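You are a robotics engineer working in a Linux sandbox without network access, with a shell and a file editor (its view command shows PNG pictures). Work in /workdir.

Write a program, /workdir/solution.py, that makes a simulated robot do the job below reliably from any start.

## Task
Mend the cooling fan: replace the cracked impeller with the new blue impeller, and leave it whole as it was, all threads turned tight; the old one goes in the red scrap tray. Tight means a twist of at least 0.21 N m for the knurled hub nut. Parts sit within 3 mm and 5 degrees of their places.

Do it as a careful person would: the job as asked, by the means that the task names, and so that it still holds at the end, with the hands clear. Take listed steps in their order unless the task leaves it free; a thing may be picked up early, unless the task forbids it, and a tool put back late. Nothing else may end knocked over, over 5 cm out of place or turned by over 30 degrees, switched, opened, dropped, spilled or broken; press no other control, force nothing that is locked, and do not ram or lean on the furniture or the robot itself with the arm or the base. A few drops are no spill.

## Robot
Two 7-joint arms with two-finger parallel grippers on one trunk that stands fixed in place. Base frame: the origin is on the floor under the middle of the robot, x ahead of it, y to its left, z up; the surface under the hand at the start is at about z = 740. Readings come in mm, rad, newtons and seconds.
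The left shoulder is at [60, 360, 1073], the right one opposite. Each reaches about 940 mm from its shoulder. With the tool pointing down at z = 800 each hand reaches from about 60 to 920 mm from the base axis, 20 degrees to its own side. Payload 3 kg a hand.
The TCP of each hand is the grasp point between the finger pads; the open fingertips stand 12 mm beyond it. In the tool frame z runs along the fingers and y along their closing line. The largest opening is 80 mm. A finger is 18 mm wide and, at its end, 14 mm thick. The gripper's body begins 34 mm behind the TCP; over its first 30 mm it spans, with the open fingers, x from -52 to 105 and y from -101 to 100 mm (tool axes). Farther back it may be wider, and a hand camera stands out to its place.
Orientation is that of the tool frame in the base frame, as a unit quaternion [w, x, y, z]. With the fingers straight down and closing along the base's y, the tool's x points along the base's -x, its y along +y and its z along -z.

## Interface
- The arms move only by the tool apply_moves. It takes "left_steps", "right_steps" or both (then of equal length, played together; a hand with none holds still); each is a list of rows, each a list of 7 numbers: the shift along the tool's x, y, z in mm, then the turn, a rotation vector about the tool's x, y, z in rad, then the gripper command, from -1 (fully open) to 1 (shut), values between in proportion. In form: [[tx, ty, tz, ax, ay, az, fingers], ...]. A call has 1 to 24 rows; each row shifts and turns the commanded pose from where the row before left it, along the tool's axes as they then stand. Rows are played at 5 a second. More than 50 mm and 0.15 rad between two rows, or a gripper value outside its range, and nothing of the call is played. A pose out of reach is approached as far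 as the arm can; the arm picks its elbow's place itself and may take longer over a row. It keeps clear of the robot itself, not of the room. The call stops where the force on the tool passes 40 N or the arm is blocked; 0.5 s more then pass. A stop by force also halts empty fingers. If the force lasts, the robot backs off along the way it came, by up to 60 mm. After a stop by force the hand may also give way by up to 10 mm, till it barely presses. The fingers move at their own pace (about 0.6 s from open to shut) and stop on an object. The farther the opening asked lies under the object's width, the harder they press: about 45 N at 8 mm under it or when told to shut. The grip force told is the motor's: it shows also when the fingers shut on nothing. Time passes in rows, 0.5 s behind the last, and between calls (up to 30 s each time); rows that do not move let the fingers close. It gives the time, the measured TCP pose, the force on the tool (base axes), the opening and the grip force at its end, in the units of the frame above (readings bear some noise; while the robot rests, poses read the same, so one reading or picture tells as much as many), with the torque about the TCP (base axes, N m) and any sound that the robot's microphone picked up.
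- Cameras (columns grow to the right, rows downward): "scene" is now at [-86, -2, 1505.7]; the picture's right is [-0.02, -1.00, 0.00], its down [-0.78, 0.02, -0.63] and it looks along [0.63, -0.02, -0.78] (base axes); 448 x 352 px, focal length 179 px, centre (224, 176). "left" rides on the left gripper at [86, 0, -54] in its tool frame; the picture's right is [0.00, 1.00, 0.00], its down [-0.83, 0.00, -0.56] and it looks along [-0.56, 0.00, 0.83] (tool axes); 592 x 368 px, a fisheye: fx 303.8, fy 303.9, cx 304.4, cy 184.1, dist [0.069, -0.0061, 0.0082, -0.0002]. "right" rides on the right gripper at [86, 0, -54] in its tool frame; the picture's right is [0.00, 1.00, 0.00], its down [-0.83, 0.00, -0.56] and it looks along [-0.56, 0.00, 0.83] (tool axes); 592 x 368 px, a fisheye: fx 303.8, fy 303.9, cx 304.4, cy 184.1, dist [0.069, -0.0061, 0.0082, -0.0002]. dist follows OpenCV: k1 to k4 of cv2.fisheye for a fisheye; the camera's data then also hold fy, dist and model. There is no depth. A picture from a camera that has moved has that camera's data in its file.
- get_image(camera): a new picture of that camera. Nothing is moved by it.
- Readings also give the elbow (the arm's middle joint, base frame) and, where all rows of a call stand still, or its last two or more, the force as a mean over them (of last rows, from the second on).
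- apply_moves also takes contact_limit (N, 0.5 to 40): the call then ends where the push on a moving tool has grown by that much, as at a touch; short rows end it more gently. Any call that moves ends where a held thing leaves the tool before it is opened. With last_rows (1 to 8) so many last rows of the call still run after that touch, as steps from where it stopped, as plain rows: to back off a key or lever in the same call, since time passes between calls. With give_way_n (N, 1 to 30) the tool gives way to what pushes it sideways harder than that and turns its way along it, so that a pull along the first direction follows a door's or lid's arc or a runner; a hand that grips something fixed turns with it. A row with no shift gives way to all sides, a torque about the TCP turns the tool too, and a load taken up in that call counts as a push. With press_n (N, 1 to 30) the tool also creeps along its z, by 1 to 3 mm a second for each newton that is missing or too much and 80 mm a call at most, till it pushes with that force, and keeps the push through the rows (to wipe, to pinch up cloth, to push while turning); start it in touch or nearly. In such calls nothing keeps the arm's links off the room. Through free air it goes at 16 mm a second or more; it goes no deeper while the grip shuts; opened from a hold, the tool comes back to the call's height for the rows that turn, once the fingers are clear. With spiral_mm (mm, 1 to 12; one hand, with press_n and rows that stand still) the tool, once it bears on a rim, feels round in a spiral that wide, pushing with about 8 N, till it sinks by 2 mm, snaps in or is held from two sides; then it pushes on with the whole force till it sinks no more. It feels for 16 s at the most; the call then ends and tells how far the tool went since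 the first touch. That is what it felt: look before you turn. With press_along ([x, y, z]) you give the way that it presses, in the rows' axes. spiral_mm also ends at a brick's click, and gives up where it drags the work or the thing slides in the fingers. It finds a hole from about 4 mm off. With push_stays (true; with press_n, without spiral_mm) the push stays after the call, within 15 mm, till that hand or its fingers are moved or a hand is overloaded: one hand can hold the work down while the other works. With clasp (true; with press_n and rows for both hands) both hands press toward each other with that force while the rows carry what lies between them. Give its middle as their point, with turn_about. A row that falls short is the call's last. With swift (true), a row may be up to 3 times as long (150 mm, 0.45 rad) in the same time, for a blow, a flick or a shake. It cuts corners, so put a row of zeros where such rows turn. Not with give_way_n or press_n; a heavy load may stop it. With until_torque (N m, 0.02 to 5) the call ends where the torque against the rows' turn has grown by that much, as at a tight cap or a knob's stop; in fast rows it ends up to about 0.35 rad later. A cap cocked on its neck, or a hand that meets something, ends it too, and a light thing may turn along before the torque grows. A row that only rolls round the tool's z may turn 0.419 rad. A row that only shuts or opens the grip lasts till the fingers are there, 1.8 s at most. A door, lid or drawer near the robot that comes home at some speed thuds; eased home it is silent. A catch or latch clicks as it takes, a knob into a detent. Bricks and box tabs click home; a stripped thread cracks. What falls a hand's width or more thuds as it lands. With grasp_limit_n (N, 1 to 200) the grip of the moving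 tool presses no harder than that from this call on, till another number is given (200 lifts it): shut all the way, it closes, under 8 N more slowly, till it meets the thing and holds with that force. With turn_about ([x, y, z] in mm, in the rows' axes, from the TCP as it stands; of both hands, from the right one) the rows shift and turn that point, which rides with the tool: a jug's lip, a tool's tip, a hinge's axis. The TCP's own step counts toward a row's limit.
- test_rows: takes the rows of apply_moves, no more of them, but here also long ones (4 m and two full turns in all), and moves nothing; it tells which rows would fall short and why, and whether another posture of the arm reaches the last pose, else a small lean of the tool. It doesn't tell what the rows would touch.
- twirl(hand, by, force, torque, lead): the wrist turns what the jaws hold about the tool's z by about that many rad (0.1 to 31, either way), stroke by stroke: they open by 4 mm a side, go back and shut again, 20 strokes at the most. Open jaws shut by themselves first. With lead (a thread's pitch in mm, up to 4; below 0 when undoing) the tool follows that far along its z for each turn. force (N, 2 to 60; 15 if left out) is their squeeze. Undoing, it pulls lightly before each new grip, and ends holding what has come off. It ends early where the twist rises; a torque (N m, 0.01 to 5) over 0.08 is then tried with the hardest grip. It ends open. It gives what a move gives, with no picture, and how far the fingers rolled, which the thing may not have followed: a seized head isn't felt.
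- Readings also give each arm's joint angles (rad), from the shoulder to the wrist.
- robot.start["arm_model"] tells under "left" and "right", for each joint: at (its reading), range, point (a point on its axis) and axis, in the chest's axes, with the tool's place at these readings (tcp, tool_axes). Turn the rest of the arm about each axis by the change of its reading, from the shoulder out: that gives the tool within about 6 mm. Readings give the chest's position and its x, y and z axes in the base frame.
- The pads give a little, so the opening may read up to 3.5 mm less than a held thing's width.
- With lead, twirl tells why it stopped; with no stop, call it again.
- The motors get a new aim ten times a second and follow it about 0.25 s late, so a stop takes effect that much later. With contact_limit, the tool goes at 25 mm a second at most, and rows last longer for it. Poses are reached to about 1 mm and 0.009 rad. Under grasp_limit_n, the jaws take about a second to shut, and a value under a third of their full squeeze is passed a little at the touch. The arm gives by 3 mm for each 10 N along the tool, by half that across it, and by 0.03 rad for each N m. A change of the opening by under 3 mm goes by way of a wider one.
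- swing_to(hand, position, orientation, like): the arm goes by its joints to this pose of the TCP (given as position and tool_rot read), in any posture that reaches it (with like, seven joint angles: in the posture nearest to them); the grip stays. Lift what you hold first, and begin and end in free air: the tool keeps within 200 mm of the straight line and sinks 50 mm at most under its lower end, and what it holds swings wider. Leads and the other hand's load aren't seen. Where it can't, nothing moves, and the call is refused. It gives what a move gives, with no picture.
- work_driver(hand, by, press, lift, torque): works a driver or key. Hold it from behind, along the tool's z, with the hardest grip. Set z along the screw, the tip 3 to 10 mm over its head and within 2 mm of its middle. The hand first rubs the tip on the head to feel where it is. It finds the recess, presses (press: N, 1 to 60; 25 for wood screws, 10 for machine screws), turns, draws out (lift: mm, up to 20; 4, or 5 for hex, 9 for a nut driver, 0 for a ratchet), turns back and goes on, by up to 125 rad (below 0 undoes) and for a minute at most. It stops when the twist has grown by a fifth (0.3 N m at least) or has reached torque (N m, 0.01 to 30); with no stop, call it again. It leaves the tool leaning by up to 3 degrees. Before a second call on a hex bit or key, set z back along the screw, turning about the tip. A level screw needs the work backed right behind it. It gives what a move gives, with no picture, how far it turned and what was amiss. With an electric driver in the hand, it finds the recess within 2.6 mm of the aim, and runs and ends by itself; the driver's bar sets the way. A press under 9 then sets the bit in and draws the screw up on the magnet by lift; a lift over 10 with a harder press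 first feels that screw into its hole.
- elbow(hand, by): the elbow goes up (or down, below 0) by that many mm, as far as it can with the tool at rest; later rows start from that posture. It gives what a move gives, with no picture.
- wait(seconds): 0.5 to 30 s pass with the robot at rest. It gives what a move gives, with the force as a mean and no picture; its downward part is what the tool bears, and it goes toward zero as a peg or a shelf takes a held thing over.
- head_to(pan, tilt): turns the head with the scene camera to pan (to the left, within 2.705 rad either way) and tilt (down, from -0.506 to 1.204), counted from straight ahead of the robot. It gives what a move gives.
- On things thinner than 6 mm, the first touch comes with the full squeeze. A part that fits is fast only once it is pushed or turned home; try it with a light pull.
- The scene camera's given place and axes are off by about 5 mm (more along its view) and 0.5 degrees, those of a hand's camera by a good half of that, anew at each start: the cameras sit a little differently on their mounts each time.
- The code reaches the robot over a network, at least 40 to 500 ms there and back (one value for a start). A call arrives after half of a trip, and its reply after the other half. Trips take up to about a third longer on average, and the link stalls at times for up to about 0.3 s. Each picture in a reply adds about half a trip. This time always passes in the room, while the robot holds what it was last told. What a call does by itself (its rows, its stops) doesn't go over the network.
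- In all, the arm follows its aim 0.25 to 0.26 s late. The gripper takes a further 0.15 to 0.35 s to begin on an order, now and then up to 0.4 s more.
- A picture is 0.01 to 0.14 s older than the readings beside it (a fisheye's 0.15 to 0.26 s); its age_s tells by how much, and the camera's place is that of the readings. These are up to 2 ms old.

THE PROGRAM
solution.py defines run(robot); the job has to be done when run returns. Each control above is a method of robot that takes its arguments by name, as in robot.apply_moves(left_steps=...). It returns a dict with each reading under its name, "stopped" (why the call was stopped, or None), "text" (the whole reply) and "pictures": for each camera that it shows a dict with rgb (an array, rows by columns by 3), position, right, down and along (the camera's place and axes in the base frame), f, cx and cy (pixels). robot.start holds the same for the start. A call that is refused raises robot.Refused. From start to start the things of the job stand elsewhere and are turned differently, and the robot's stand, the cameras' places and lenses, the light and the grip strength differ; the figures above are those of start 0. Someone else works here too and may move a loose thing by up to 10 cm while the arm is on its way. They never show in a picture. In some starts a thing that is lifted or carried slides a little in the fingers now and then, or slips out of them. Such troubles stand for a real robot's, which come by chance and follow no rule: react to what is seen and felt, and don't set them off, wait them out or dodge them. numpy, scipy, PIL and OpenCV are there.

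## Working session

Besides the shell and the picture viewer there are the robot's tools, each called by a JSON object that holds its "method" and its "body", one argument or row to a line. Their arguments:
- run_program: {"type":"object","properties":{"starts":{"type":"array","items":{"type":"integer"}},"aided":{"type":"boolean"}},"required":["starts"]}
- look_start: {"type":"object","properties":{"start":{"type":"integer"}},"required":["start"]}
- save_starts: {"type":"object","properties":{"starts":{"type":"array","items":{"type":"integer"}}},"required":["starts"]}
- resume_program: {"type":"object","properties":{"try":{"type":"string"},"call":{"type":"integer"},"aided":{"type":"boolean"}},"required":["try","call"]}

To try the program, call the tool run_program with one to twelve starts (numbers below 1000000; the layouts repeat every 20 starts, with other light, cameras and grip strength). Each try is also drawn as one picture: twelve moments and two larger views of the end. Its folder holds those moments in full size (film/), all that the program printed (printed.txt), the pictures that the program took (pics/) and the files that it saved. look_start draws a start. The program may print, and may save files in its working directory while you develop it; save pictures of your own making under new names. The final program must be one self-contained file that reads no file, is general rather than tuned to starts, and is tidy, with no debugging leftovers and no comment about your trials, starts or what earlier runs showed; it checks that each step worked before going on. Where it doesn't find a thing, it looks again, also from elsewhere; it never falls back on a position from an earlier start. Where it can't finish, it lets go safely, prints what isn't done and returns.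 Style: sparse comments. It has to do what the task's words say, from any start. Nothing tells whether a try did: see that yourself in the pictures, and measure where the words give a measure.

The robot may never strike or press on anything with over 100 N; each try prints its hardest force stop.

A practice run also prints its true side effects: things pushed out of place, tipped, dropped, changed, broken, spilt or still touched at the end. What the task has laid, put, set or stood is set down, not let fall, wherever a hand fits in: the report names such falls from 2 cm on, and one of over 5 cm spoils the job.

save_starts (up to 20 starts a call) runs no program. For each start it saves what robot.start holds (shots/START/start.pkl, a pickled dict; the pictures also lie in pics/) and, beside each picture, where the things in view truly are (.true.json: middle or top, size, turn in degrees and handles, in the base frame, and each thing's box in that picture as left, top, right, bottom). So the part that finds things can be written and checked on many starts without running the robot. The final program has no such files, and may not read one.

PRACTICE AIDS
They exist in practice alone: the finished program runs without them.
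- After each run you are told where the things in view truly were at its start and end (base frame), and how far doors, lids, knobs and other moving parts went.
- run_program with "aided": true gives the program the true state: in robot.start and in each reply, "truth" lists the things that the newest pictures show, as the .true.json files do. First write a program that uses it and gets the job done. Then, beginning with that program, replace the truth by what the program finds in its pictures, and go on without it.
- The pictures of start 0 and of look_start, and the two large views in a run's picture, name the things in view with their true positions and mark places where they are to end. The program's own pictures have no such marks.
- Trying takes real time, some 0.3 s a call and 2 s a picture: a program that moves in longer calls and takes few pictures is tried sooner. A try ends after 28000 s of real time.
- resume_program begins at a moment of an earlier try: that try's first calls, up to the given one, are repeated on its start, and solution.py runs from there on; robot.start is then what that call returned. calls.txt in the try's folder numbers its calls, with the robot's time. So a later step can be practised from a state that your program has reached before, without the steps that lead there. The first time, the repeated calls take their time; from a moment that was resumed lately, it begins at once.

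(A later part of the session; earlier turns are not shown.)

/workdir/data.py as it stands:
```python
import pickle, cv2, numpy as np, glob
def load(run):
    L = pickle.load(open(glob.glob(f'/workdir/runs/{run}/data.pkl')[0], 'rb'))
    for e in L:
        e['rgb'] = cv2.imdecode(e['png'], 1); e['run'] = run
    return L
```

```bash
cd /workdir && grep -v "seen" runs/027_start0/log.txt | cut -c1-220 | head -120
```

```text
===== find the fan
[30] calibrated right [-0.77 -0.71 -2.64  0.    0.    0.  ] 0.86
[65] calibrated left [ 2.85 -2.47  0.09 -0.    0.    0.  ] 0.87
[65] state: housing [479, 3, 770] -108 t0; new [591, 336, 756] -85 t0; nut [479, 3, 795] -108 t0; guard [479, 3, 808] -108 t0; old [479, 3, 772] -108 t0; tray [592, -272, 754] -99 t0
===== take the guard off
[75] holder at 175.0 34.97
[102]   holder False 104.67 759.6
[104]   holder False 99.7 757.2
[105]   holder True 94.35 756.5
[107]   unclip 826.3 [ 0.5 -0.1 -5.6] 34.9
[108]   unclip 826.5 [-0.4 -0.5 -8.4] 34.9
[109]   unclip 827.7 [-0.2  0.7 -8.8] 34.9
[110]   unclip 829.4 [ 0.8  0.3 -9.1] 34.9
[110]   unclip 830.7 [-0.3 -0.2 -9.8] 34.9
[112]   unclip 831.8 [-0.3 -1.3 -8.9] 34.9
[112]   unclip 833.6 [ 1.   0.  -9.3] 34.9
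   ## left 113.3 [480.7   2.6 838.4] heard: pop
[113]   unclip 838.4 [ 1.2  0.7 -0.8] 34.9
[129]   weight [ 0.15  0.11 -0.83]
[131]   hold guard [ 0.42 -0.05 37.06] [-0.2  -1.46 12.6 ]
[133] spot guard [370. 210. 740.] -0.81
[142]   put guard 0.44
[145] state: housing [483, 3, 770] -108 t0; new [591, 336, 756] -85 t0; nut [483, 3, 795] -108 t0; guard [480, 3, 841] -107 t2; old [483, 3, 772] -108 t0; tray [592, -272, 754] -99 t0
===== undo the hub nut
[173]   stroke 787.59 False [481.6   3.4 806.2] 26.8 0.02 0.38
[184]   stroke 788.66 False [480.5   4.1 806.2] 26.9 -0.03 0.12
[196]   stroke 789.58 False [480.2   4.5 806.2] 26.7 0.02 0.02
[208]   stroke 790.55 False [479.8   5.2 807.1] 26.8 0.03 0.12
[221]   stroke 791.58 False [478.8   4.7 806.9] 26.6 0.03 0.12
[233]   stroke 792.48 False [477.9   5.5 806.9] 26.7 0.03 -0.14
[245]   stroke 793.6 False [477.2   6.5 807.4] 27.0 0.0 -0.14
[256]   stroke 794.34 False [475.9   6.3 807.5] 26.8 -0.02 0.22
[258]   pull 0.0 [-0.98  0.23  2.9 ]
[259]   pull 0.0 [ 2.03 -0.28  0.18]
[260]   pull 0.0 [-0.11  0.35 -4.49]
[275]   stroke 795.3 False [474.8   5.5 808.2] 26.8 -0.03 0.02
[276]   pull 0.0 [-0.46  0.09  2.5 ]
[278]   pull 0.0 [-0.53 -0.21  2.74]
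[279]   pull 0.2 [-0.2  -0.33  0.15]
[280]   pull 1.7 [ 0.36 -0.35 -0.16]
[282]   pull 2.6 [ 0.12  0.1  -0.47]
[284]   weight [ 0.08 -0.1  -0.49]
[286]   hold nut [ 0.44 -0.02 12.78] [-0.21  0.07  0.  ]
[286] spot nut [360. 200. 740.] 0.0
[292]   put nut 37.03
While trying to undo the hub nut: something is in the way under the nut
[292] MISHAP 32: housing [474, 5, 770] -105 t0; new [591, 336, 756] -85 t0; nut [361, 199, 784] 117 t0; guard [369, 210, 758] -79 t0; old [474, 5, 772] -105 t0; tray [592, -272, 754] -99 t0
[296] spot nut [ 355. -185.  740.] 0.07
[305]   put nut -0.08
[314] state: housing [474, 5, 770] -105 t0; new [591, 336, 756] -85 t0; nut [361, 200, 829] 117 t0; guard [369, 210, 758] -79 t0; old [474, 5, 772] -105 t0; tray [592, -272, 754] -99 t0
===== undo the hub nut
While trying to undo the hub nut: the nut isn't on the shaft
[331] MISHAP 37: housing [474, 5, 770] -105 t0; new [591, 336, 756] -85 t0; nut [354, -185, 747] 83 t0; guard [369, 210, 758] -79 t0; old [474, 5, 772] -105 t0; tray [592, -272, 754] -99 t0
[343] state: housing [474, 5, 770] -105 t0; new [591, 336, 756] -85 t0; nut [354, -185, 747] 83 t0; guard [369, 210, 758] -79 t0; old [474, 5, 772] -105 t0; tray [592, -272, 754] -99 t0
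===== undo the hub nut
While trying to undo the hub nut: the nut isn't on the shaft
[360] MISHAP 41: housing [474, 5, 770] -105 t0; new [591, 336, 756] -85 t0; nut [354, -185, 747] 83 t0; guard [369, 210, 758] -79 t0; old [474, 5, 772] -105 t0; tray [592, -272, 754] -99 t0
Not done: undo the hub nut, put the cracked impeller in the tray, put the blue impeller on the shaft, start the hub nut, tighten the hub nut, clip the guard on
[372] end: housing [474, 5, 770] -105 t0; new [591, 336, 756] -85 t0; nut [354, -185, 747] 83 t0; guard [369, 210, 758] -79 t0; old [474, 5, 772] -105 t0; tray [592, -272, 754] -99 t0
```

```bash
cd /workdir && for s in 5 8 13 14; do echo "######## $s"; grep -n -B14 -A6 "While" runs/027_start$s/log.txt | cut -c1-240; done | head -230
```

```text
######## 5
73-[284] spot nut [515. 230. 740.] -0.92
74-[292]   put nut 0.03
75-[295] state: housing [662, 57, 770] -102 t0; new [691, 275, 756] -95 t0; nut [662, 57, 829] 166 t0; guard [441, 109, 758] -82 t0; old [662, 57, 772] -102 t0; tray [631, -271, 754] -111 t0
76-===== put the cracked impeller in the tray
77-      seen 32 find<pick tray 120 0 share 0.81 err [-0.1 -0.   0. ] lean 0.0
78-      seen 33 find<pick old 120 0 share 0.79 err [0.5 0.5 0. ] lean 0.0
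79-      seen 34 grasp<pick old 24 4 share 0.66 err [0.4 0.4 0.2] lean 0.7
80-      seen 34 grasp<pick old 24 4 share 0.39 err [2.8 2.3 2.6] lean 2.7
81-[318]   weight [-0.11 -0.12 -0.53]
82-      seen 35 check_hold<lift old 0 8 share 0.47 err [-0.2  0.5  0.6] lean 1.3
83-      seen 35 check_hold<lift old 0 8 share 0.47 err [-0.2  0.5  0.5] lean 1.4
84-      seen 35 check_hold<lift old 0 8 share 0.47 err [-0.2  0.5  0.5] lean 1.3
85-[320]   hold cracked impeller [ 0.99  0.55 33.74] [ -0.13  -1.34 -29.04]
86-   ## right 323.3 [ 639.1 -201.5  853.4] stopped in row 9 (right hand): the held thing left the tool; the commanded pose is now the measured one
87:While trying to put the cracked impeller in the tray: the cracked impeller slipped out of the right hand
88-[323] MISHAP 36: housing [662, 58, 770] -102 t0; new [691, 275, 756] -95 t0; nut [515, 230, 747] 129 t0; guard [441, 109, 758] -82 t0; old [665, -79, 780] -114 t31; tray [631, -271, 754] -111 t0
89-[330] state: housing [662, 58, 770] -102 t0; new [691, 275, 756] -95 t0; nut [515, 230, 747] 129 t0; guard [441, 109, 758] -82 t0; old [665, -79, 780] -114 t31; tray [631, -271, 754] -111 t0
90-===== put the cracked impeller in the tray
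91-      seen 37 find<pick tray 120 0 share 0.88 err [ 0.1 -0.1  0. ] lean 0.0
92-      seen 39 seek<find old 100 64 share 0.33 err [  21.6 -197.5  -27.6] lean 4.9
93-      seen 43 seek<find old 100 64 share 0.31 err [ 31.6 -48.7 -68.2] lean 5.4
94-      seen 43 seek<find old 100 64 share 0.30 err [  27.7 -199.9  -42. ] lean 3.7
95-      seen 43 seek<find old 100 64 share 0.36 err [  22.8 -194.6  -30.8] lean 5.2
96-      seen 43 seek<find old 100 64 share 0.30 err [  11.3 -215.1  -26.7] lean 5.1
97-      seen 45 seek<find old 100 64 share 0.31 err [ -48.4 -172.1  -19.5] lean 0.7
98-      seen 49 seek<find old 100 64 share 0.30 err [  17.9 -223.6  -38.7] lean 2.4
99-      seen 49 seek<find old 100 64 share 0.31 err [  35.6 -202.5  -45.1] lean 7.6
100-      seen 49 seek<find old 100 64 share 0.32 err [  13.3 -218.9  -30.8] lean 5.6
101-      seen 49 seek<find old 100 64 share 0.30 err [  23.1 -196.   -32.8] lean 5.0
102-      seen 49 seek<find old 100 64 share 0.32 err [   6.3 -216.1  -22.8] lean 8.4
103:While trying to put the cracked impeller in the tray: the cracked impeller isn't to be found
104-[404] MISHAP 50: housing [662, 58, 770] -102 t0; new [691, 275, 756] -95 t0; nut [515, 230, 747] 129 t0; guard [441, 109, 758] -82 t0; old [665, -79, 780] -114 t31; tray [631, -271, 754] -111 t0
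105-[416] state: housing [662, 58, 770] -102 t0; new [691, 275, 756] -95 t0; nut [515, 230, 747] 129 t0; guard [441, 109, 758] -82 t0; old [665, -79, 780] -114 t31; tray [631, -271, 754] -111 t0
106-===== put the cracked impeller in the tray
107-      seen 51 find<pick tray 120 0 share 0.88 err [ 0.2 -0.1  0. ] lean 0.0
108-      seen 53 seek<find old 100 64 share 0.32 err [  20.8 -198.3  -26.4] lean 5.0
109-      seen 57 seek<find old 100 64 share 0.31 err [  33.8 -204.7  -52.6] lean 0.8
110-      seen 57 seek<find old 100 64 share 0.33 err [   8.2 -219.2  -25.3] lean 8.2
111-      seen 57 seek<find old 100 64 share 0.31 err [   2.8 -208.2  -12.4] lean 9.6
112-      seen 57 seek<find old 100 64 share 0.31 err [ -59.4 -146.    32.9] lean 7.5
113-      seen 59 seek<find old 100 64 share 0.33 err [  20.8 -198.2  -26.8] lean 5.1
114-      seen 61 seek<find old 100 64 share 0.30 err [  50.  -170.4  -92. ] lean 3.4
115-      seen 63 seek<find old 100 64 share 0.30 err [  37.5 -208.8  -58.4] lean 1.1
116-      seen 63 seek<find old 100 64 share 0.30 err [  30.  -200.5  -45.3] lean 3.0
117-      seen 63 seek<find old 100 64 share 0.33 err [   8.7 -219.1  -26.3] lean 9.0
118:While trying to put the cracked impeller in the tray: the cracked impeller isn't to be found
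119-[487] MISHAP 64: housing [662, 58, 770] -102 t0; new [691, 275, 756] -95 t0; nut [515, 230, 747] 129 t0; guard [441, 109, 758] -82 t0; old [665, -79, 780] -114 t31; tray [631, -271, 754] -111 t0
120-Not done: put the cracked impeller in the tray, put the blue impeller on the shaft, start the hub nut, tighten the hub nut, clip the guard on
121-[496] end: housing [662, 58, 770] -102 t0; new [691, 275, 756] -95 t0; nut [515, 230, 747] 129 t0; guard [441, 109, 758] -82 t0; old [665, -79, 780] -114 t31; tray [631, -271, 754] -111 t0
######## 8
56-[241]   pull 1.7 [-0.04  0.38 -0.25]
57-[242]   pull 2.8 [ 0.31  0.18 -0.41]
58-[245]   weight [-0.28  0.17 -0.23]
59-      seen 29 check_hold<lift nut 0 8 share 0.84 err [-0.8 -0.7  0.6] lean 0.1
60-[246]   hold nut [ 1.11  0.03 13.02] [-0.01  0.1   0.  ]
61-[246] spot nut [ 350. -140.  740.] 0.0
62-[255]   put nut 0.28
63-[258] state: housing [492, 35, 770] -54 t0; new [561, 265, 756] 178 t0; nut [493, 35, 829] -54 t0; guard [365, 214, 758] -27 t0; old [493, 35, 772] -54 t0; tray [556, -217, 754] -102 t0
64-===== put the cracked impeller in the tray
65-      seen 31 find<pick tray 120 0 share 0.88 err [-0.3 -0.1  0. ] lean 0.0
66-      seen 32 find<pick old 120 0 share 0.78 err [-0.4 -0.1  0. ] lean 0.0
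67-      seen 33 grasp<pick old 24 4 share 0.62 err [-0.3 -0.4  0. ] lean 0.5
68-      seen 33 grasp<pick old 24 4 share 0.33 err [-4.  -0.6 -1.5] lean 4.1
69-[280]   weight [ 0.03  0.31 -0.54]
70:While trying to put the cracked impeller in the tray: the cracked impeller doesn't sit right in the fingers
71-[282] MISHAP 35: housing [492, 34, 770] -54 t0; new [561, 265, 756] 178 t0; nut [351, -141, 747] -125 t0; guard [365, 214, 758] -27 t0; old [494, 33, 837] -54 t0; tray [556, -217, 754] -102 t0
72-[282] spot cracked impeller [ 400. -380.  740.] 0.12
73-[294]   put cracked impeller 0.15
74-[299] state: housing [492, 34, 770] -54 t0; new [561, 265, 756] 178 t0; nut [351, -141, 747] -125 t0; guard [365, 214, 758] -27 t0; old [494, 33, 837] -54 t0; tray [556, -217, 754] -102 t0
75-===== put the cracked impeller in the tray
76-      seen 37 find<pick tray 120 0 share 1.00 err [-0.4 -0.2  0. ] lean 0.0
77-      seen 38 find<pick old 120 0 share 0.90 err [ 0.1 -0.   0. ] lean 0.0
78:While trying to put the cracked impeller in the tray: the cracked impeller isn't under the hand
79-[311] MISHAP 40: housing [492, 34, 770] -54 t0; new [561, 265, 756] 178 t0; nut [351, -141, 747] -125 t0; guard [365, 214, 758] -27 t0; old [334, -450, 756] -54 t0; tray [556, -217, 754] -102 t0
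80-[316] state: housing [492, 34, 770] -54 t0; new [561, 265, 756] 178 t0; nut [351, -141, 747] -125 t0; guard [365, 214, 758] -27 t0; old [334, -450, 756] -54 t0; tray [556, -217, 754] -102 t0
81-===== put the cracked impeller in the tray
82-      seen 41 find<pick tray 120 0 share 0.90 err [-0.6 -0.2  0. ] lean 0.0
83-      seen 42 find<pick old 120 0 share 0.84 err [ 0.2 -0.1  0. ] lean 0.0
84-      seen 43 find<pick old 120 0 share 0.91 err [ 0.3 -0.1  0. ] lean 0.0
######## 13
2-      seen 1 find<calibrate guard 120 0 share 0.55 err [-2.8 -0.2  0. ] lean 0.0
3-[30] calibrated left [-0.79  0.32  4.48 -0.    0.01 -0.  ] 0.86
4-      seen 8 find<calibrate guard 120 0 share 0.85 err [-0.8  1.   0. ] lean 0.0
5-[64] calibrated right [-1.99  0.04 -0.1  -0.    0.    0.  ] 0.85
6-[64] state: housing [612, -16, 770] -73 t0; new [400, 93, 756] -13 t0; nut [612, -16, 795] -73 t0; guard [612, -16, 808] -73 t0; old [612, -16, 772] -73 t0; tray [605, -283, 754] -65 t0
7-===== take the guard off
8-      seen 15 find<remove_guard guard 120 0 share 0.87 err [-0.3 -0.3  0. ] lean 0.0
9-[74] holder at 205.0 10.94
10-      seen 16 grasp<unclip guard 24 4 share 0.83 err [-0.  -0.3 -0. ] lean 0.2
11-   ## left 94.6 [412.3  72.3 908.9] left hand out of reach, approached as far as the arm can: row 19 (row 19: the arm would meet the other arm; short by 22.0 mm and 0.122 rad)
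12-   ## left 95.5 [412.3  72.1 908.9] left hand out of reach, approached as far as the arm can: row 1 (row 1: the arm would meet the other arm; short by 17.0 mm and 0.105 rad)
13-   ## left 96.3 [412.3  72.1 908.9] left hand out of reach, approached as far as the arm can: row 1 (row 1: the arm would meet the other arm; short by 17.0 mm and 0.105 rad)
14-   ## left 97.2 [412.3  72.1 908.9] left hand out of reach, approached as far as the arm can: row 1 (row 1: the arm would meet the other arm; short by 17.0 mm and 0.105 rad)
15-   ## left 98.0 [412.3  72.1 908.9] left hand out of reach, approached as far as the arm can: row 1 (row 1: the arm would meet the other arm; short by 17.0 mm and 0.105 rad)
16:While trying to take the guard off: the left hand can't get to [403.   7. 900.]
17-[98] MISHAP 17: housing [612, -17, 770] -73 t0; new [400, 93, 756] -13 t0; nut [612, -17, 795] -73 t0; guard [612, -17, 808] -73 t0; old [612, -17, 772] -73 t0; tray [605, -283, 754] -65 t0
18-[98] MISHAP 18: housing [612, -17, 770] -73 t0; new [400, 93, 756] -13 t0; nut [612, -17, 795] -73 t0; guard [612, -17, 808] -73 t0; old [612, -17, 772] -73 t0; tray [605, -283, 754] -65 t0
19-[116] state: housing [612, -17, 770] -73 t0; new [400, 93, 756] -13 t0; nut [612, -17, 795] -73 t0; guard [612, -17, 808] -73 t0; old [612, -17, 772] -73 t0; tray [605, -283, 754] -65 t0
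20-===== take the guard off
21-      seen 19 find<remove_guard guard 120 0 share 0.87 err [ 0.1 -0.2 -0. ] lean 0.2
22-[120] holder at 205.0 11.68
--
126-[406]   hold blue impeller [-1.21  0.1  31.97] [ 1.18 -0.19 70.36]
127-      seen 48 check_hold<offer housing 12 0 share 0.60 err [ 0.5 -0.6  0. ] lean 0.0
128-      seen 48 check_hold<offer housing 12 0 share 0.60 err [ 0.5 -0.6  0. ] lean 0.0
129-[406]   offer [0.45 0.19]
130-[414]   seated 756.33
131-      seen 49 fit_impeller<run housing 12 0 share 1.00 err [ 0.4 -0.7  0. ] lean 0.0
132-      seen 49 fit_impeller<run new 4 8 share 0.83 err [0.3 0.1 0.2] lean 0.7
133-[418] state: housing [609, -18, 770] -72 t0; new [609, -19, 772] 71 t0; nut [435, -281, 747] 127 t0; guard [404, -125, 758] -113 t0; old [606, -283, 760] -72 t0; tray [605, -283, 754] -65 t0
134-===== start the hub nut
135-      seen 50 find<pick housing 120 0 share 0.99 err [ 0.7 -0.6  0. ] lean 0.0
136-      seen 51 find<pick nut 120 0 share 1.00 err [-0.5  0.2  0. ] lean 0.0
137-      seen 52 grasp<pick nut 24 4 share 1.00 err [-0.7  0.1  0.4] lean 0.1
138-[435]   weight [-0.03 -0.12 -0.69]
139-      seen 53 check_hold<lift nut 0 8 share 0.32 err [ -1.    1.8 -17. ] lean 4.4
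140:While trying to start the hub nut: the nut doesn't sit right in the fingers
141-[438] MISHAP 54: housing [609, -18, 770] -72 t0; new [609, -19, 772] 71 t0; nut [435, -281, 829] 127 t0; guard [404, -125, 758] -113 t0; old [606, -283, 760] -72 t0; tray [605, -283, 754] -65 t0
142-[438] spot nut [385.  15. 740.] -2.18
143-[449]   put nut 0.48
144-[456] state: housing [609, -18, 770] -72 t0; new [609, -19, 772] 71 t0; nut [435, -281, 829] 127 t0; guard [404, -125, 758] -113 t0; old [606, -283, 760] -72 t0; tray [605, -283, 754] -65 t0
145-===== start the hub nut
146-      seen 56 find<pick housing 120 0 share 0.99 err [ 0.3 -0.7  0. ] lean 0.0
######## 14
88-      seen 40 grasp<pick new 24 4 share 0.72 err [ 0.5  0.5 -0.2] lean 0.3
89-      seen 40 grasp<pick new 24 4 share 0.36 err [1.7 1.6 1.5] lean 1.2
90-[317]   weight [-0.39  0.16 -0.52]
91-      seen 41 check_hold<lift new 0 8 share 0.59 err [0.1 0.4 0.1] lean 0.6
92-      seen 41 check_hold<lift new 0 8 share 0.59 err [0.1 0.4 0.1] lean 0.6
93-      seen 41 check_hold<lift new 0 8 share 0.59 err [0.1 0.4 0.1] lean 0.6
94-[320]   hold blue impeller [ 0.43  0.22 35.41] [ -0.28  -0.53 -36.48]
95-[320] spot blue impeller [450.  50. 740.] -0.84
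96-[328]   put blue impeller 0.19
97-      seen 43 find<pick housing 120 0 share 1.00 err [-0.5 -0.2  0. ] lean 0.0
98-      seen 44 find<pick new 120 0 share 0.88 err [0.1 0.5 0. ] lean 0.0
99-      seen 45 grasp<pick new 24 4 share 0.80 err [ 0.2  0.3 -0.1] lean 0.5
100-[352]   weight [-0.03  0.   -0.54]
101-   ## right 354.5 [449.2  53.  855.6] stopped in row 8 (right hand): the held thing left the tool; the commanded pose is now the measured one
102:While trying to put the blue impeller on the shaft: the blue impeller slipped out of the right hand
103-[354] MISHAP 46: housing [744, -119, 770] -73 t0; new [449, 53, 756] 180 t0; nut [560, 11, 747] 151 t0; guard [515, -132, 758] -85 t0; old [610, -350, 760] -73 t0; tray [610, -348, 754] -86 t0
104-[362] state: housing [744, -119, 770] -73 t0; new [449, 53, 756] 180 t0; nut [560, 11, 747] 151 t0; guard [515, -132, 758] -85 t0; old [610, -350, 760] -73 t0; tray [610, -348, 754] -86 t0
105-===== put the blue impeller on the shaft
106-      seen 47 find<pick housing 120 0 share 0.96 err [-0.3 -0.6  0. ] lean 0.0
107-      seen 49 seek<find new 260 0 share 0.99 err [-0.1 -0.2  0. ] lean 0.0
108-      seen 50 find<pick new 120 0 share 0.88 err [-0.3 -0.3  0. ] lean 0.0
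```

```bash
cd /workdir && ls runs/027_start14 runs/027_start14/film | head -40; cat runs/027_start14/printed.txt; echo; cat runs/027_start5/printed.txt; for s in 0 1 2 4 5 6 8 9 10 13 14 19; do echo "## $s"; grep -E "tighten  |tighten |guard down|seated|nut touch|spiral|end:|calibrated" runs/027_start$s/log.txt | grep -v "=====" | cut -c1-330; done
```

```text
runs/027_start14:
calls.txt
data.pkl
film
film.png
log.txt
pics
printed.txt
solution.py

runs/027_start14/film:
00_0s.png
01_22s.png
02_66s.png
03_89s.png
04_112s.png
05_145s.png
06_211s.png
07_258s.png
08_320s.png
09_397s.png
10_548s.png
11_625s.png
[354] While trying to put the blue impeller on the shaft: the blue impeller slipped out of the right hand
[625] The fan is mended.

[323] While trying to put the cracked impeller in the tray: the cracked impeller slipped out of the right hand
[404] While trying to put the cracked impeller in the tray: the cracked impeller isn't to be found
[487] While trying to put the cracked impeller in the tray: the cracked impeller isn't to be found
[496] Not done: put the cracked impeller in the tray, put the blue impeller on the shaft, start the hub nut, tighten the hub nut, clip the guard on
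## 0
[30] calibrated right [-0.77 -0.71 -2.64  0.    0.    0.  ] 0.86
[65] calibrated left [ 2.85 -2.47  0.09 -0.    0.    0.  ] 0.87
Not done: undo the hub nut, put the cracked impeller in the tray, put the blue impeller on the shaft, start the hub nut, tighten the hub nut, clip the guard on
[372] end: housing [474, 5, 770] -105 t0; new [591, 336, 756] -85 t0; nut [354, -185, 747] 83 t0; guard [369, 210, 758] -79 t0; old [474, 5, 772] -105 t0; tray [592, -272, 754] -99 t0
## 1
[33] calibrated right [ 1.77  0.79 -6.1  -0.    0.01 -0.  ] 0.73
[68] calibrated left [-1.31 -1.2  -2.44 -0.    0.02  0.  ] 0.86
[370]   seated 756.36
[408]   nut touch 797.58
[554]   tighten 787.98 [533.4  54.8 803.5] 26.5 [0.0, 0.13, 0.12, 0.13, 0.18, 0.13, 0.08, 0.08, 0.0, -0.01, -0.02, 0.09, 0.1, 0.16, 0.22, 0.18, 0.25, 0.21, 0.35, 0.29]
[597]   guard down 789.25 heard: snap
[608] end: housing [533, 56, 770] -109 t0; new [533, 56, 772] 33 t0; nut [533, 56, 795] -148 t0; guard [533, 56, 808] -171 t0; old [670, -253, 760] -110 t0; tray [670, -254, 754] -91 t0
## 2
[28] calibrated right [-1.05  2.62  2.65 -0.    0.   -0.  ] 0.86
[60] calibrated left [-2.34 -0.2  -5.06  0.   -0.    0.  ] 0.76
[359]   seated 756.21
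[399]   nut touch 798.43
[521]   tighten 788.08 [634.5 127.1 803.3] 26.51 [0.0, 0.07, 0.14, 0.05, 0.07, -0.01, 0.05, 0.13, 0.14, 0.2, 0.14, 0.08, 0.2, 0.17, 0.25, 0.25, 0.3, 0.24, 0.27, 0.37]
[562]   guard down 789.29 heard: snap
[571] end: housing [635, 128, 770] -89 t0; new [635, 128, 772] -90 t0; nut [635, 128, 795] 134 t0; guard [635, 128, 808] -98 t0; old [644, -137, 760] -86 t0; tray [644, -137, 754] -115 t0
## 4
[35] calibrated left [ 0.22 -0.26  0.67  0.   -0.    0.01] 0.86
[72] calibrated right [ 2.42  0.39  0.48 -0.01 -0.   -0.  ] 0.86
[411]   spiral 799.36
[420]   seated 756.16
[468]   nut touch 795.79
[619]   tighten 787.86 [684.4 -63.9 803.1] 29.62 [0.0, 0.14, 0.11, 0.12, 0.1, 0.07, 0.07, -0.06, -0.03, 0.08, 0.17, 0.15, 0.17, 0.16, 0.22, 0.21, 0.19, 0.35, 0.17, 0.29, 0.24, 0.38]
[662]   guard down 789.45 heard: snap
[674] end: housing [684, -64, 770] -87 t0; new [684, -64, 772] 127 t0; nut [684, -64, 795] -31 t0; guard [684, -64, 808] -29 t0; old [610, -307, 760] -86 t0; tray [611, -308, 754] -89 t0
## 5
[31] calibrated right [-3.96  4.1  -2.34 -0.    0.    0.  ] 0.86
[66] calibrated left [-3.75 -0.19  3.06 -0.01  0.   -0.  ] 0.87
Not done: put the cracked impeller in the tray, put the blue impeller on the shaft, start the hub nut, tighten the hub nut, clip the guard on
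[496] end: housing [662, 58, 770] -102 t0; new [691, 275, 756] -95 t0; nut [515, 230, 747] 129 t0; guard [441, 109, 758] -82 t0; old [665, -79, 780] -114 t31; tray [631, -271, 754] -111 t0
## 6
[28] calibrated right [ 1.92 -1.46 -1.99 -0.    0.    0.01] 0.86
[59] calibrated left [-0.07 -0.02  0.81  0.    0.    0.  ] 0.85
[352]   seated 756.43
[384]   nut touch 799.63
[519]   tighten 787.89 [604.   64.  802.9] 40.72 [0.0, 0.19, 0.09, 0.09, 0.23, 0.2, 0.14, 0.27, 0.32, 0.26, 0.33, 0.27, 0.21, 0.25, 0.17, 0.16, 0.1, 0.13, 0.13, 0.07, 0.01, 0.05, 0.06, 0.18, 0.23, 0.27, 0.25, 0.32, 0.27, 0.46]
[577]   guard down 789.42 heard: snap
[588] end: housing [605, 64, 770] -94 t0; new [605, 64, 772] 52 t0; guard [605, 64, 808] -154 t0; old [618, -231, 760] -85 t0; tray [618, -231, 754] -68 t0
## 8
[28] calibrated right [ 0.79  1.38  1.95 -0.01 -0.   -0.  ] 0.85
[62] calibrated left [ 2.77  0.92  3.63 -0.01 -0.   -0.  ] 0.85
[390]   seated 755.96
[431]   nut touch 795.63
[562]   tighten 788.16 [496.   36.6 803.1] 33.15 [0.0, 0.14, 0.17, 0.26, 0.27, 0.28, 0.28, 0.27, 0.28, 0.24, 0.23, 0.15, 0.17, 0.07, 0.14, 0.13, 0.08, 0.07, -0.01, 0.03, 0.16, 0.26, 0.27, 0.29, 0.42]
[607]   guard down 789.09 heard: snap
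[616] end: housing [495, 35, 770] -56 t0; new [496, 35, 772] 86 t0; nut [495, 35, 795] -98 t0; guard [495, 35, 808] -118 t0; old [555, -217, 760] -54 t0; tray [556, -217, 754] -102 t0
## 9
[29] calibrated right [ 1.98 -2.02  7.64 -0.01 -0.   -0.  ] 0.85
[60] calibrated left [-0.12  0.93  3.35  0.    0.01 -0.  ] 0.86
[326]   spiral 797.98
[350]   seated 756.4
[384]   nut touch 796.03
[499]   tighten 788.18 [652.7  38.1 806.3] 13.57 [0.0, 0.12, 0.14, 0.17, 0.18, 0.17, 0.2, 0.3, 0.21, 0.29, 0.4]
[531]   guard down 789.35 heard: snap
[539] end: housing [652, 38, 770] -108 t0; new [652, 39, 772] -104 t0; nut [652, 38, 795] -130 t0; guard [652, 38, 808] -161 t0; old [547, -220, 760] -108 t0; tray [547, -220, 754] -115 t0
## 10
[32] calibrated right [-1.58 -0.93 -4.27 -0.    0.01 -0.  ] 0.75
[67] calibrated left [ 2.98 -1.16  0.75 -0.   -0.    0.  ] 0.86
[408]   spiral 797.84
[432]   seated 756.13
[488]   nut touch 797.2
[626]   tighten 788.16 [620.6  73.9 803.9] 31.05 [0.0, 0.16, 0.17, 0.11, 0.07, 0.16, 0.11, 0.1, 0.11, 0.07, 0.04, 0.08, 0.1, 0.14, 0.18, 0.2, 0.18, 0.21, 0.29, 0.29, 0.32, 0.22, 0.4]
[663]   guard down 789.39 heard: snap
[674] end: housing [621, 75, 770] -121 t0; new [621, 75, 772] 23 t0; nut [621, 75, 795] 95 t0; guard [621, 75, 808] 179 t0; old [554, -216, 760] -119 t0; tray [553, -215, 754] -52 t0
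## 13
[30] calibrated left [-0.79  0.32  4.48 -0.    0.01 -0.  ] 0.86
[64] calibrated right [-1.99  0.04 -0.1  -0.    0.    0.  ] 0.85
[414]   seated 756.33
[489]   nut touch 795.68
[608]   tighten 787.86 [610.  -19.8 805.9] 10.95 [0.0, 0.13, 0.12, 0.18, 0.2, 0.15, 0.22, 0.34, 0.41]
[652]   guard down 789.28 heard: snap
[663] end: housing [610, -19, 770] -72 t0; new [610, -19, 772] 70 t0; nut [610, -19, 795] -34 t0; guard [610, -19, 808] -16 t0; old [606, -283, 760] -72 t0; tray [605, -283, 754] -65 t0
## 14
[29] calibrated right [-1.23  0.97 -0.81 -0.   -0.   -0.01] 0.85
[298] calibrated left [-0.45  1.   -1.41 -0.   -0.   -0.  ] 0.82
[408]   seated 756.08
[441]   nut touch 795.1
[561]   tighten 787.65 [ 748.9 -121.1  804.8] 17.83 [0.0, 0.03, -0.05, 0.09, 0.12, 0.14, 0.09, 0.2, 0.18, 0.13, 0.18, 0.17, 0.25, 0.39]
[614]   guard down 789.36 heard: snap
[625] end: housing [748, -122, 770] -75 t0; new [748, -122, 772] -148 t0; nut [748, -122, 795] -26 t0; guard [748, -122, 808] -16 t0; old [610, -350, 760] -73 t0; tray [610, -348, 754] -86 t0
## 19
[29] calibrated left [ 0.29 -2.76 -1.38 -0.    0.    0.  ] 0.88
[274] calibrated right [ 0.42 -1.36  2.08 -0.01  0.   -0.  ] 0.78
[355]   seated 756.78
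[386]   nut touch 795.69
[519]   tighten 788.33 [753.9  95.8 802.4] 40.66 [0.0, 0.18, 0.17, 0.14, 0.09, 0.18, 0.15, 0.25, 0.34, 0.27, 0.26, 0.21, 0.28, 0.25, 0.19, 0.18, 0.19, 0.18, 0.15, 0.11, 0.05, 0.07, -0.02, 0.01, 0.11, 0.14, 0.16, 0.29, 0.32, 0.31]
[559]   guard down 789.6 heard: snap
[568] end: housing [754, 96, 770] -73 t0; new [754, 97, 772] 71 t0; nut [754, 96, 795] -89 t0; guard [754, 96, 808] -133 t0; old [728, -191, 760] -78 t0; tray [732, -189, 754] -67 t0
```

```bash
cd /workdir && cat > v/q1.py <<'E'
import sys; sys.path.insert(0,'/workdir')
from lib import *
ims=[]
for run,ids in (('027_start5',(36,38,39)),('027_start8',(34,39)),('027_start13',(53,))):
    L=load(run)
    for i in ids:
        im=L[i]['rgb'][:,:,::-1].copy(); cv2.putText(im,f"{run} {i} {L[i]['label']}",(5,15),0,0.5,(0,255,255),1); ims.append(im)
cv2.imwrite('v/a.png',np.vstack([np.hstack(ims[:2]),np.hstack(ims[2:4]),np.hstack(ims[4:])]))
E
python v/q1.py; cat mont.py
```

```text
import sys, cv2, numpy as np
def mont(files, out, cols=2, scale=1.0, labels=None):
    ims=[cv2.imread(f) if isinstance(f,str) else f for f in files]
    ims=[cv2.resize(i,None,fx=scale,fy=scale,interpolation=cv2.INTER_CUBIC if scale>1 else cv2.INTER_AREA) for i in ims]
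    h=max(i.shape[0] for i in ims); w=max(i.shape[1] for i in ims)
    rows=(len(ims)+cols-1)//cols
    M=np.zeros((rows*h,cols*w,3),np.uint8)
    for k,i in enumerate(ims):
        r,c=divmod(k,cols); M[r*h:r*h+i.shape[0],c*w:c*w+i.shape[1]]=i
        if labels: cv2.putText(M,str(labels[k]),(c*w+3,r*h+14),0,0.5,(0,255,255),1)
    cv2.imwrite(out,M)
if __name__=='__main__':
    mont(sys.argv[4:],sys.argv[1],int(sys.argv[2]),float(sys.argv[3]),[f.split('/')[-1] for f in sys.argv[4:]])
```

View /workdir/v/a.png

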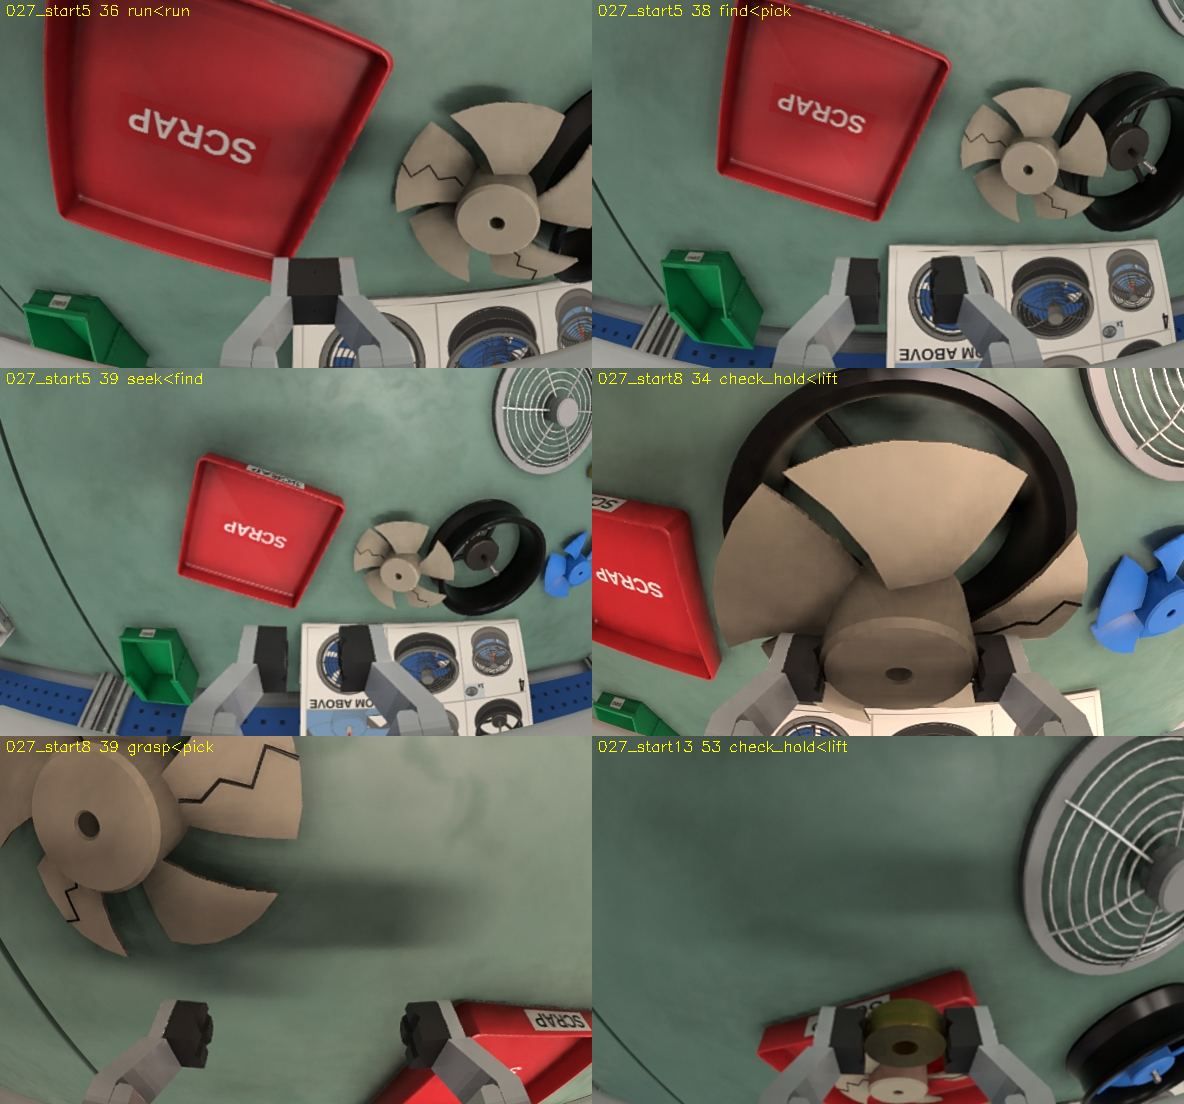

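```bash
cd /workdir && ls runs | tr '\n' ' '; echo; grep -l twirl runs/*/calls.txt | tr '\n' ' '; echo; grep -h -i -E "twirl|twist" runs/00*/printed.txt runs/01*/printed.txt | cut -c1-260 | sort | uniq | head -50; cat src/x1.py src/x2.py
```

```text
002_start0 003_start0 004_start0 005_start0 006_start0 007_start0 008_start0 009_start0 010_start0 011_start0 012_start0 013_start0 014_start0 015_start0 016_start0 017_start0 018_start0 019_start0 020_start3 021_start3 022_start3 023_start13 023_start14 023_start3 024_start3 025_start1 025_start11 025_start14 025_start19 025_start2 025_start5 025_start7 025_start8 026_start14 026_start19 026_start2 026_start7 027_start0 027_start1 027_start10 027_start13 027_start14 027_start19 027_start2 027_start4 027_start5 027_start6 027_start8 027_start9 
runs/009_start0/calls.txt runs/010_start0/calls.txt runs/011_start0/calls.txt runs/012_start0/calls.txt runs/013_start0/calls.txt runs/014_start0/calls.txt runs/015_start0/calls.txt runs/016_start0/calls.txt runs/017_start0/calls.txt runs/018_start0/calls.txt runs/019_start0/calls.txt 
def run(robot):
    R = Arm(robot, 'right')
    def rel(tag):
        record(tag, robot.get_image(camera='right'), 'right')
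        dbg(tag, 'rel', wrap(TRUTH['nut']['yaw'] - TRUTH['housing']['yaw'], 360), 'housing', TRUTH['housing']['centre'], TRUTH['housing']['yaw'], 'imp', TRUTH['new']['yaw'])
    rel('start'); y = R.yaw - 1.0
    for tq in (0.12, 0.2, 0.25, 0.3, 0.35, 0.4, 0.5, 0.7):
        R.open(44); R.reach(at(TRUTH['housing']['centre'], 805.5), y, within=0.6); R.shut(); y0 = R.yaw
        R.rest(2, press_n=8)
        stop = R.play([[0, 0, 0, 0, 0, 0.02]] * 24, press_n=8, until_torque=tq); tw = [R.twist]
        dbg(tq, stop, 'turned', np.degrees(y0 - R.yaw), R.place, R.force, R.width)
        for i in range(3): R.rest(); tw.append(R.twist)
        print(tw); rel('after'); y -= 0.2
    R.open(44); R.reach(at(TRUTH['housing']['centre'], 805.5), y, within=0.6); R.shut(); y0 = R.yaw; R.rest(2, press_n=8)
    for tq in (0.3, 0.3):
        stop = R.play([[0, 0, 0, 0, 0, -0.02]] * 24, press_n=8, until_torque=tq); dbg('undo', stop, np.degrees(y0 - R.yaw), R.twist); rel('undo')
def run(robot):
    L, R = Arm(robot, 'left'), Arm(robot, 'right')
    def pic(arm, label): record(label, robot.get_image(camera=arm.name if arm else 'scene'), arm.name if arm else 'scene')
    try:
        pic(None, 'scene0'); L.retire(); R.retire(); pic(None, 'scene1')
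        fan = np.array(TRUTH['housing']['centre'][:2])
        A = L if fan[1] > 0 else R
        b = A.bearing(fan)
        for i, (yaw, z, back) in enumerate(((60, 925, 20), (-30, 855, 0), (-30, 925, 20), (-120, 925, 20), (-120, 855, 0), (-190, 855, 0), (-190, 925, 20))):
            yaw = b + A.side * np.radians(yaw)
            A.reach(at(fan - back * heading(yaw), z), yaw); p0 = A.place
            if i in (1, 3): pic(A, 'early')
            A.rest(); p1 = A.place; pic(A, 'calib')
            if i in (1, 3): A.rest(2); pic(A, 'late'); dbg(p1 - p0, A.place - p1)
        A.retire()
        c = np.array(TRUTH['new']['centre'][:2]); b = L.bearing(c)
        for yaw, z, back in ((0, 880, 20), (0, 815, 0), (-90, 815, 0), (-180, 815, 0), (-180, 880, 20)):
            yaw = b + np.radians(yaw); L.reach(at(c - back * heading(yaw), z), yaw); L.rest(); pic(L, 'new')
        L.retire(); c = np.array(TRUTH['tray']['centre'][:2]); yaw = R.bearing(c); R.reach(at(c - 30 * heading(yaw), 930), yaw); R.rest(); pic(R, 'tray')
    except Trouble as e: print(e)
    finally: dump()
```

```bash
cd /workdir && sed -n 20,42p runs/027_start13/log.txt | cut -c1-200; grep -h "##" runs/027_start*/log.txt | sed -E 's/^ *## (left|right) [0-9.]+ \[[^]]*\] //' | sed -E 's/[0-9]+(\.[0-9]+)?/N/g' | sort | uniq -c | sort -rn | head -20
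```

```text
===== take the guard off
      seen 19 find<remove_guard guard 120 0 share 0.87 err [ 0.1 -0.2 -0. ] lean 0.2
[120] holder at 205.0 11.68
      seen 20 grasp<unclip guard 24 4 share 0.84 err [0.1 0.1 0.1] lean 0.2
[147]   holder False 103.96 759.1
[148]   holder False 100.17 756.8
[150]   holder True 93.38 757.2
[152]   unclip 825.0 [-0.1  0.9 -3.5] 35.3
[152]   unclip 825.0 [ 0.   0.7 -7.7] 35.3
   ## right 153.3 [612.8 -17.5 829.2] heard: pop
[153]   unclip 829.2 [0.2 0.  0.3] 35.3
[167]   weight [ 0.02  0.02 -0.53]
      seen 21 check_hold<lift guard 0 8 share 0.60 err [-0.3 -0.1  0.4] lean 0.2
      seen 21 check_hold<lift guard 0 8 share 0.60 err [-0.3 -0.1  0.4] lean 0.3
      seen 21 check_hold<lift guard 0 8 share 0.60 err [-0.3 -0.1  0.4] lean 0.3
[169]   hold guard [ 0.58 -0.16 35.49] [ -0.     0.25 -12.88]
[169] spot guard [ 405. -125.  740.] -0.81
[178]   put guard 0.51
[181] state: housing [613, -17, 770] -73 t0; new [400, 93, 756] -13 t0; nut [613, -17, 795] -73 t0; guard [613, -17, 841] -73 t0; old [613, -17, 772] -73 t0; tray [605, -283, 754] -65 t0
===== undo the hub nut
      seen 23 find<remove_nut housing 120 0 share 0.96 err [ 0.  -0.3  0. ] lean 0.0
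      seen 24 find<remove_nut old 120 0 share 0.75 err [ 0.  -0.4  0. ] lean 0.0
      seen 24 find<remove_nut old 120 0 share 0.75 err [ 0.  -0.4  0. ] lean 0.0
     12 heard: pop
     10 heard: snap
      7 stopped in row N (left hand): the torque grew by the amount asked; the commanded pose is now the measured one
      5 left hand out of reach, approached as far as the arm can: row N (row N: the arm would meet the other arm; short by N mm and N rad)
      3 stopped in row N (right hand): the torque grew by the amount asked; the commanded pose is now the measured one
      2 stopped in row N (right hand): the held thing left the tool; the commanded pose is now the measured one
      1 the right tool went since the first touch: [N, N, -N]
      1 the left tool went since the first touch: [N, N, -N]
      1 the left tool went since the first touch: [-N, N, -N]
      1 stopped in row N (right hand): it sank and bears again, or is held from two sides; the commanded pose is now the measured one
```

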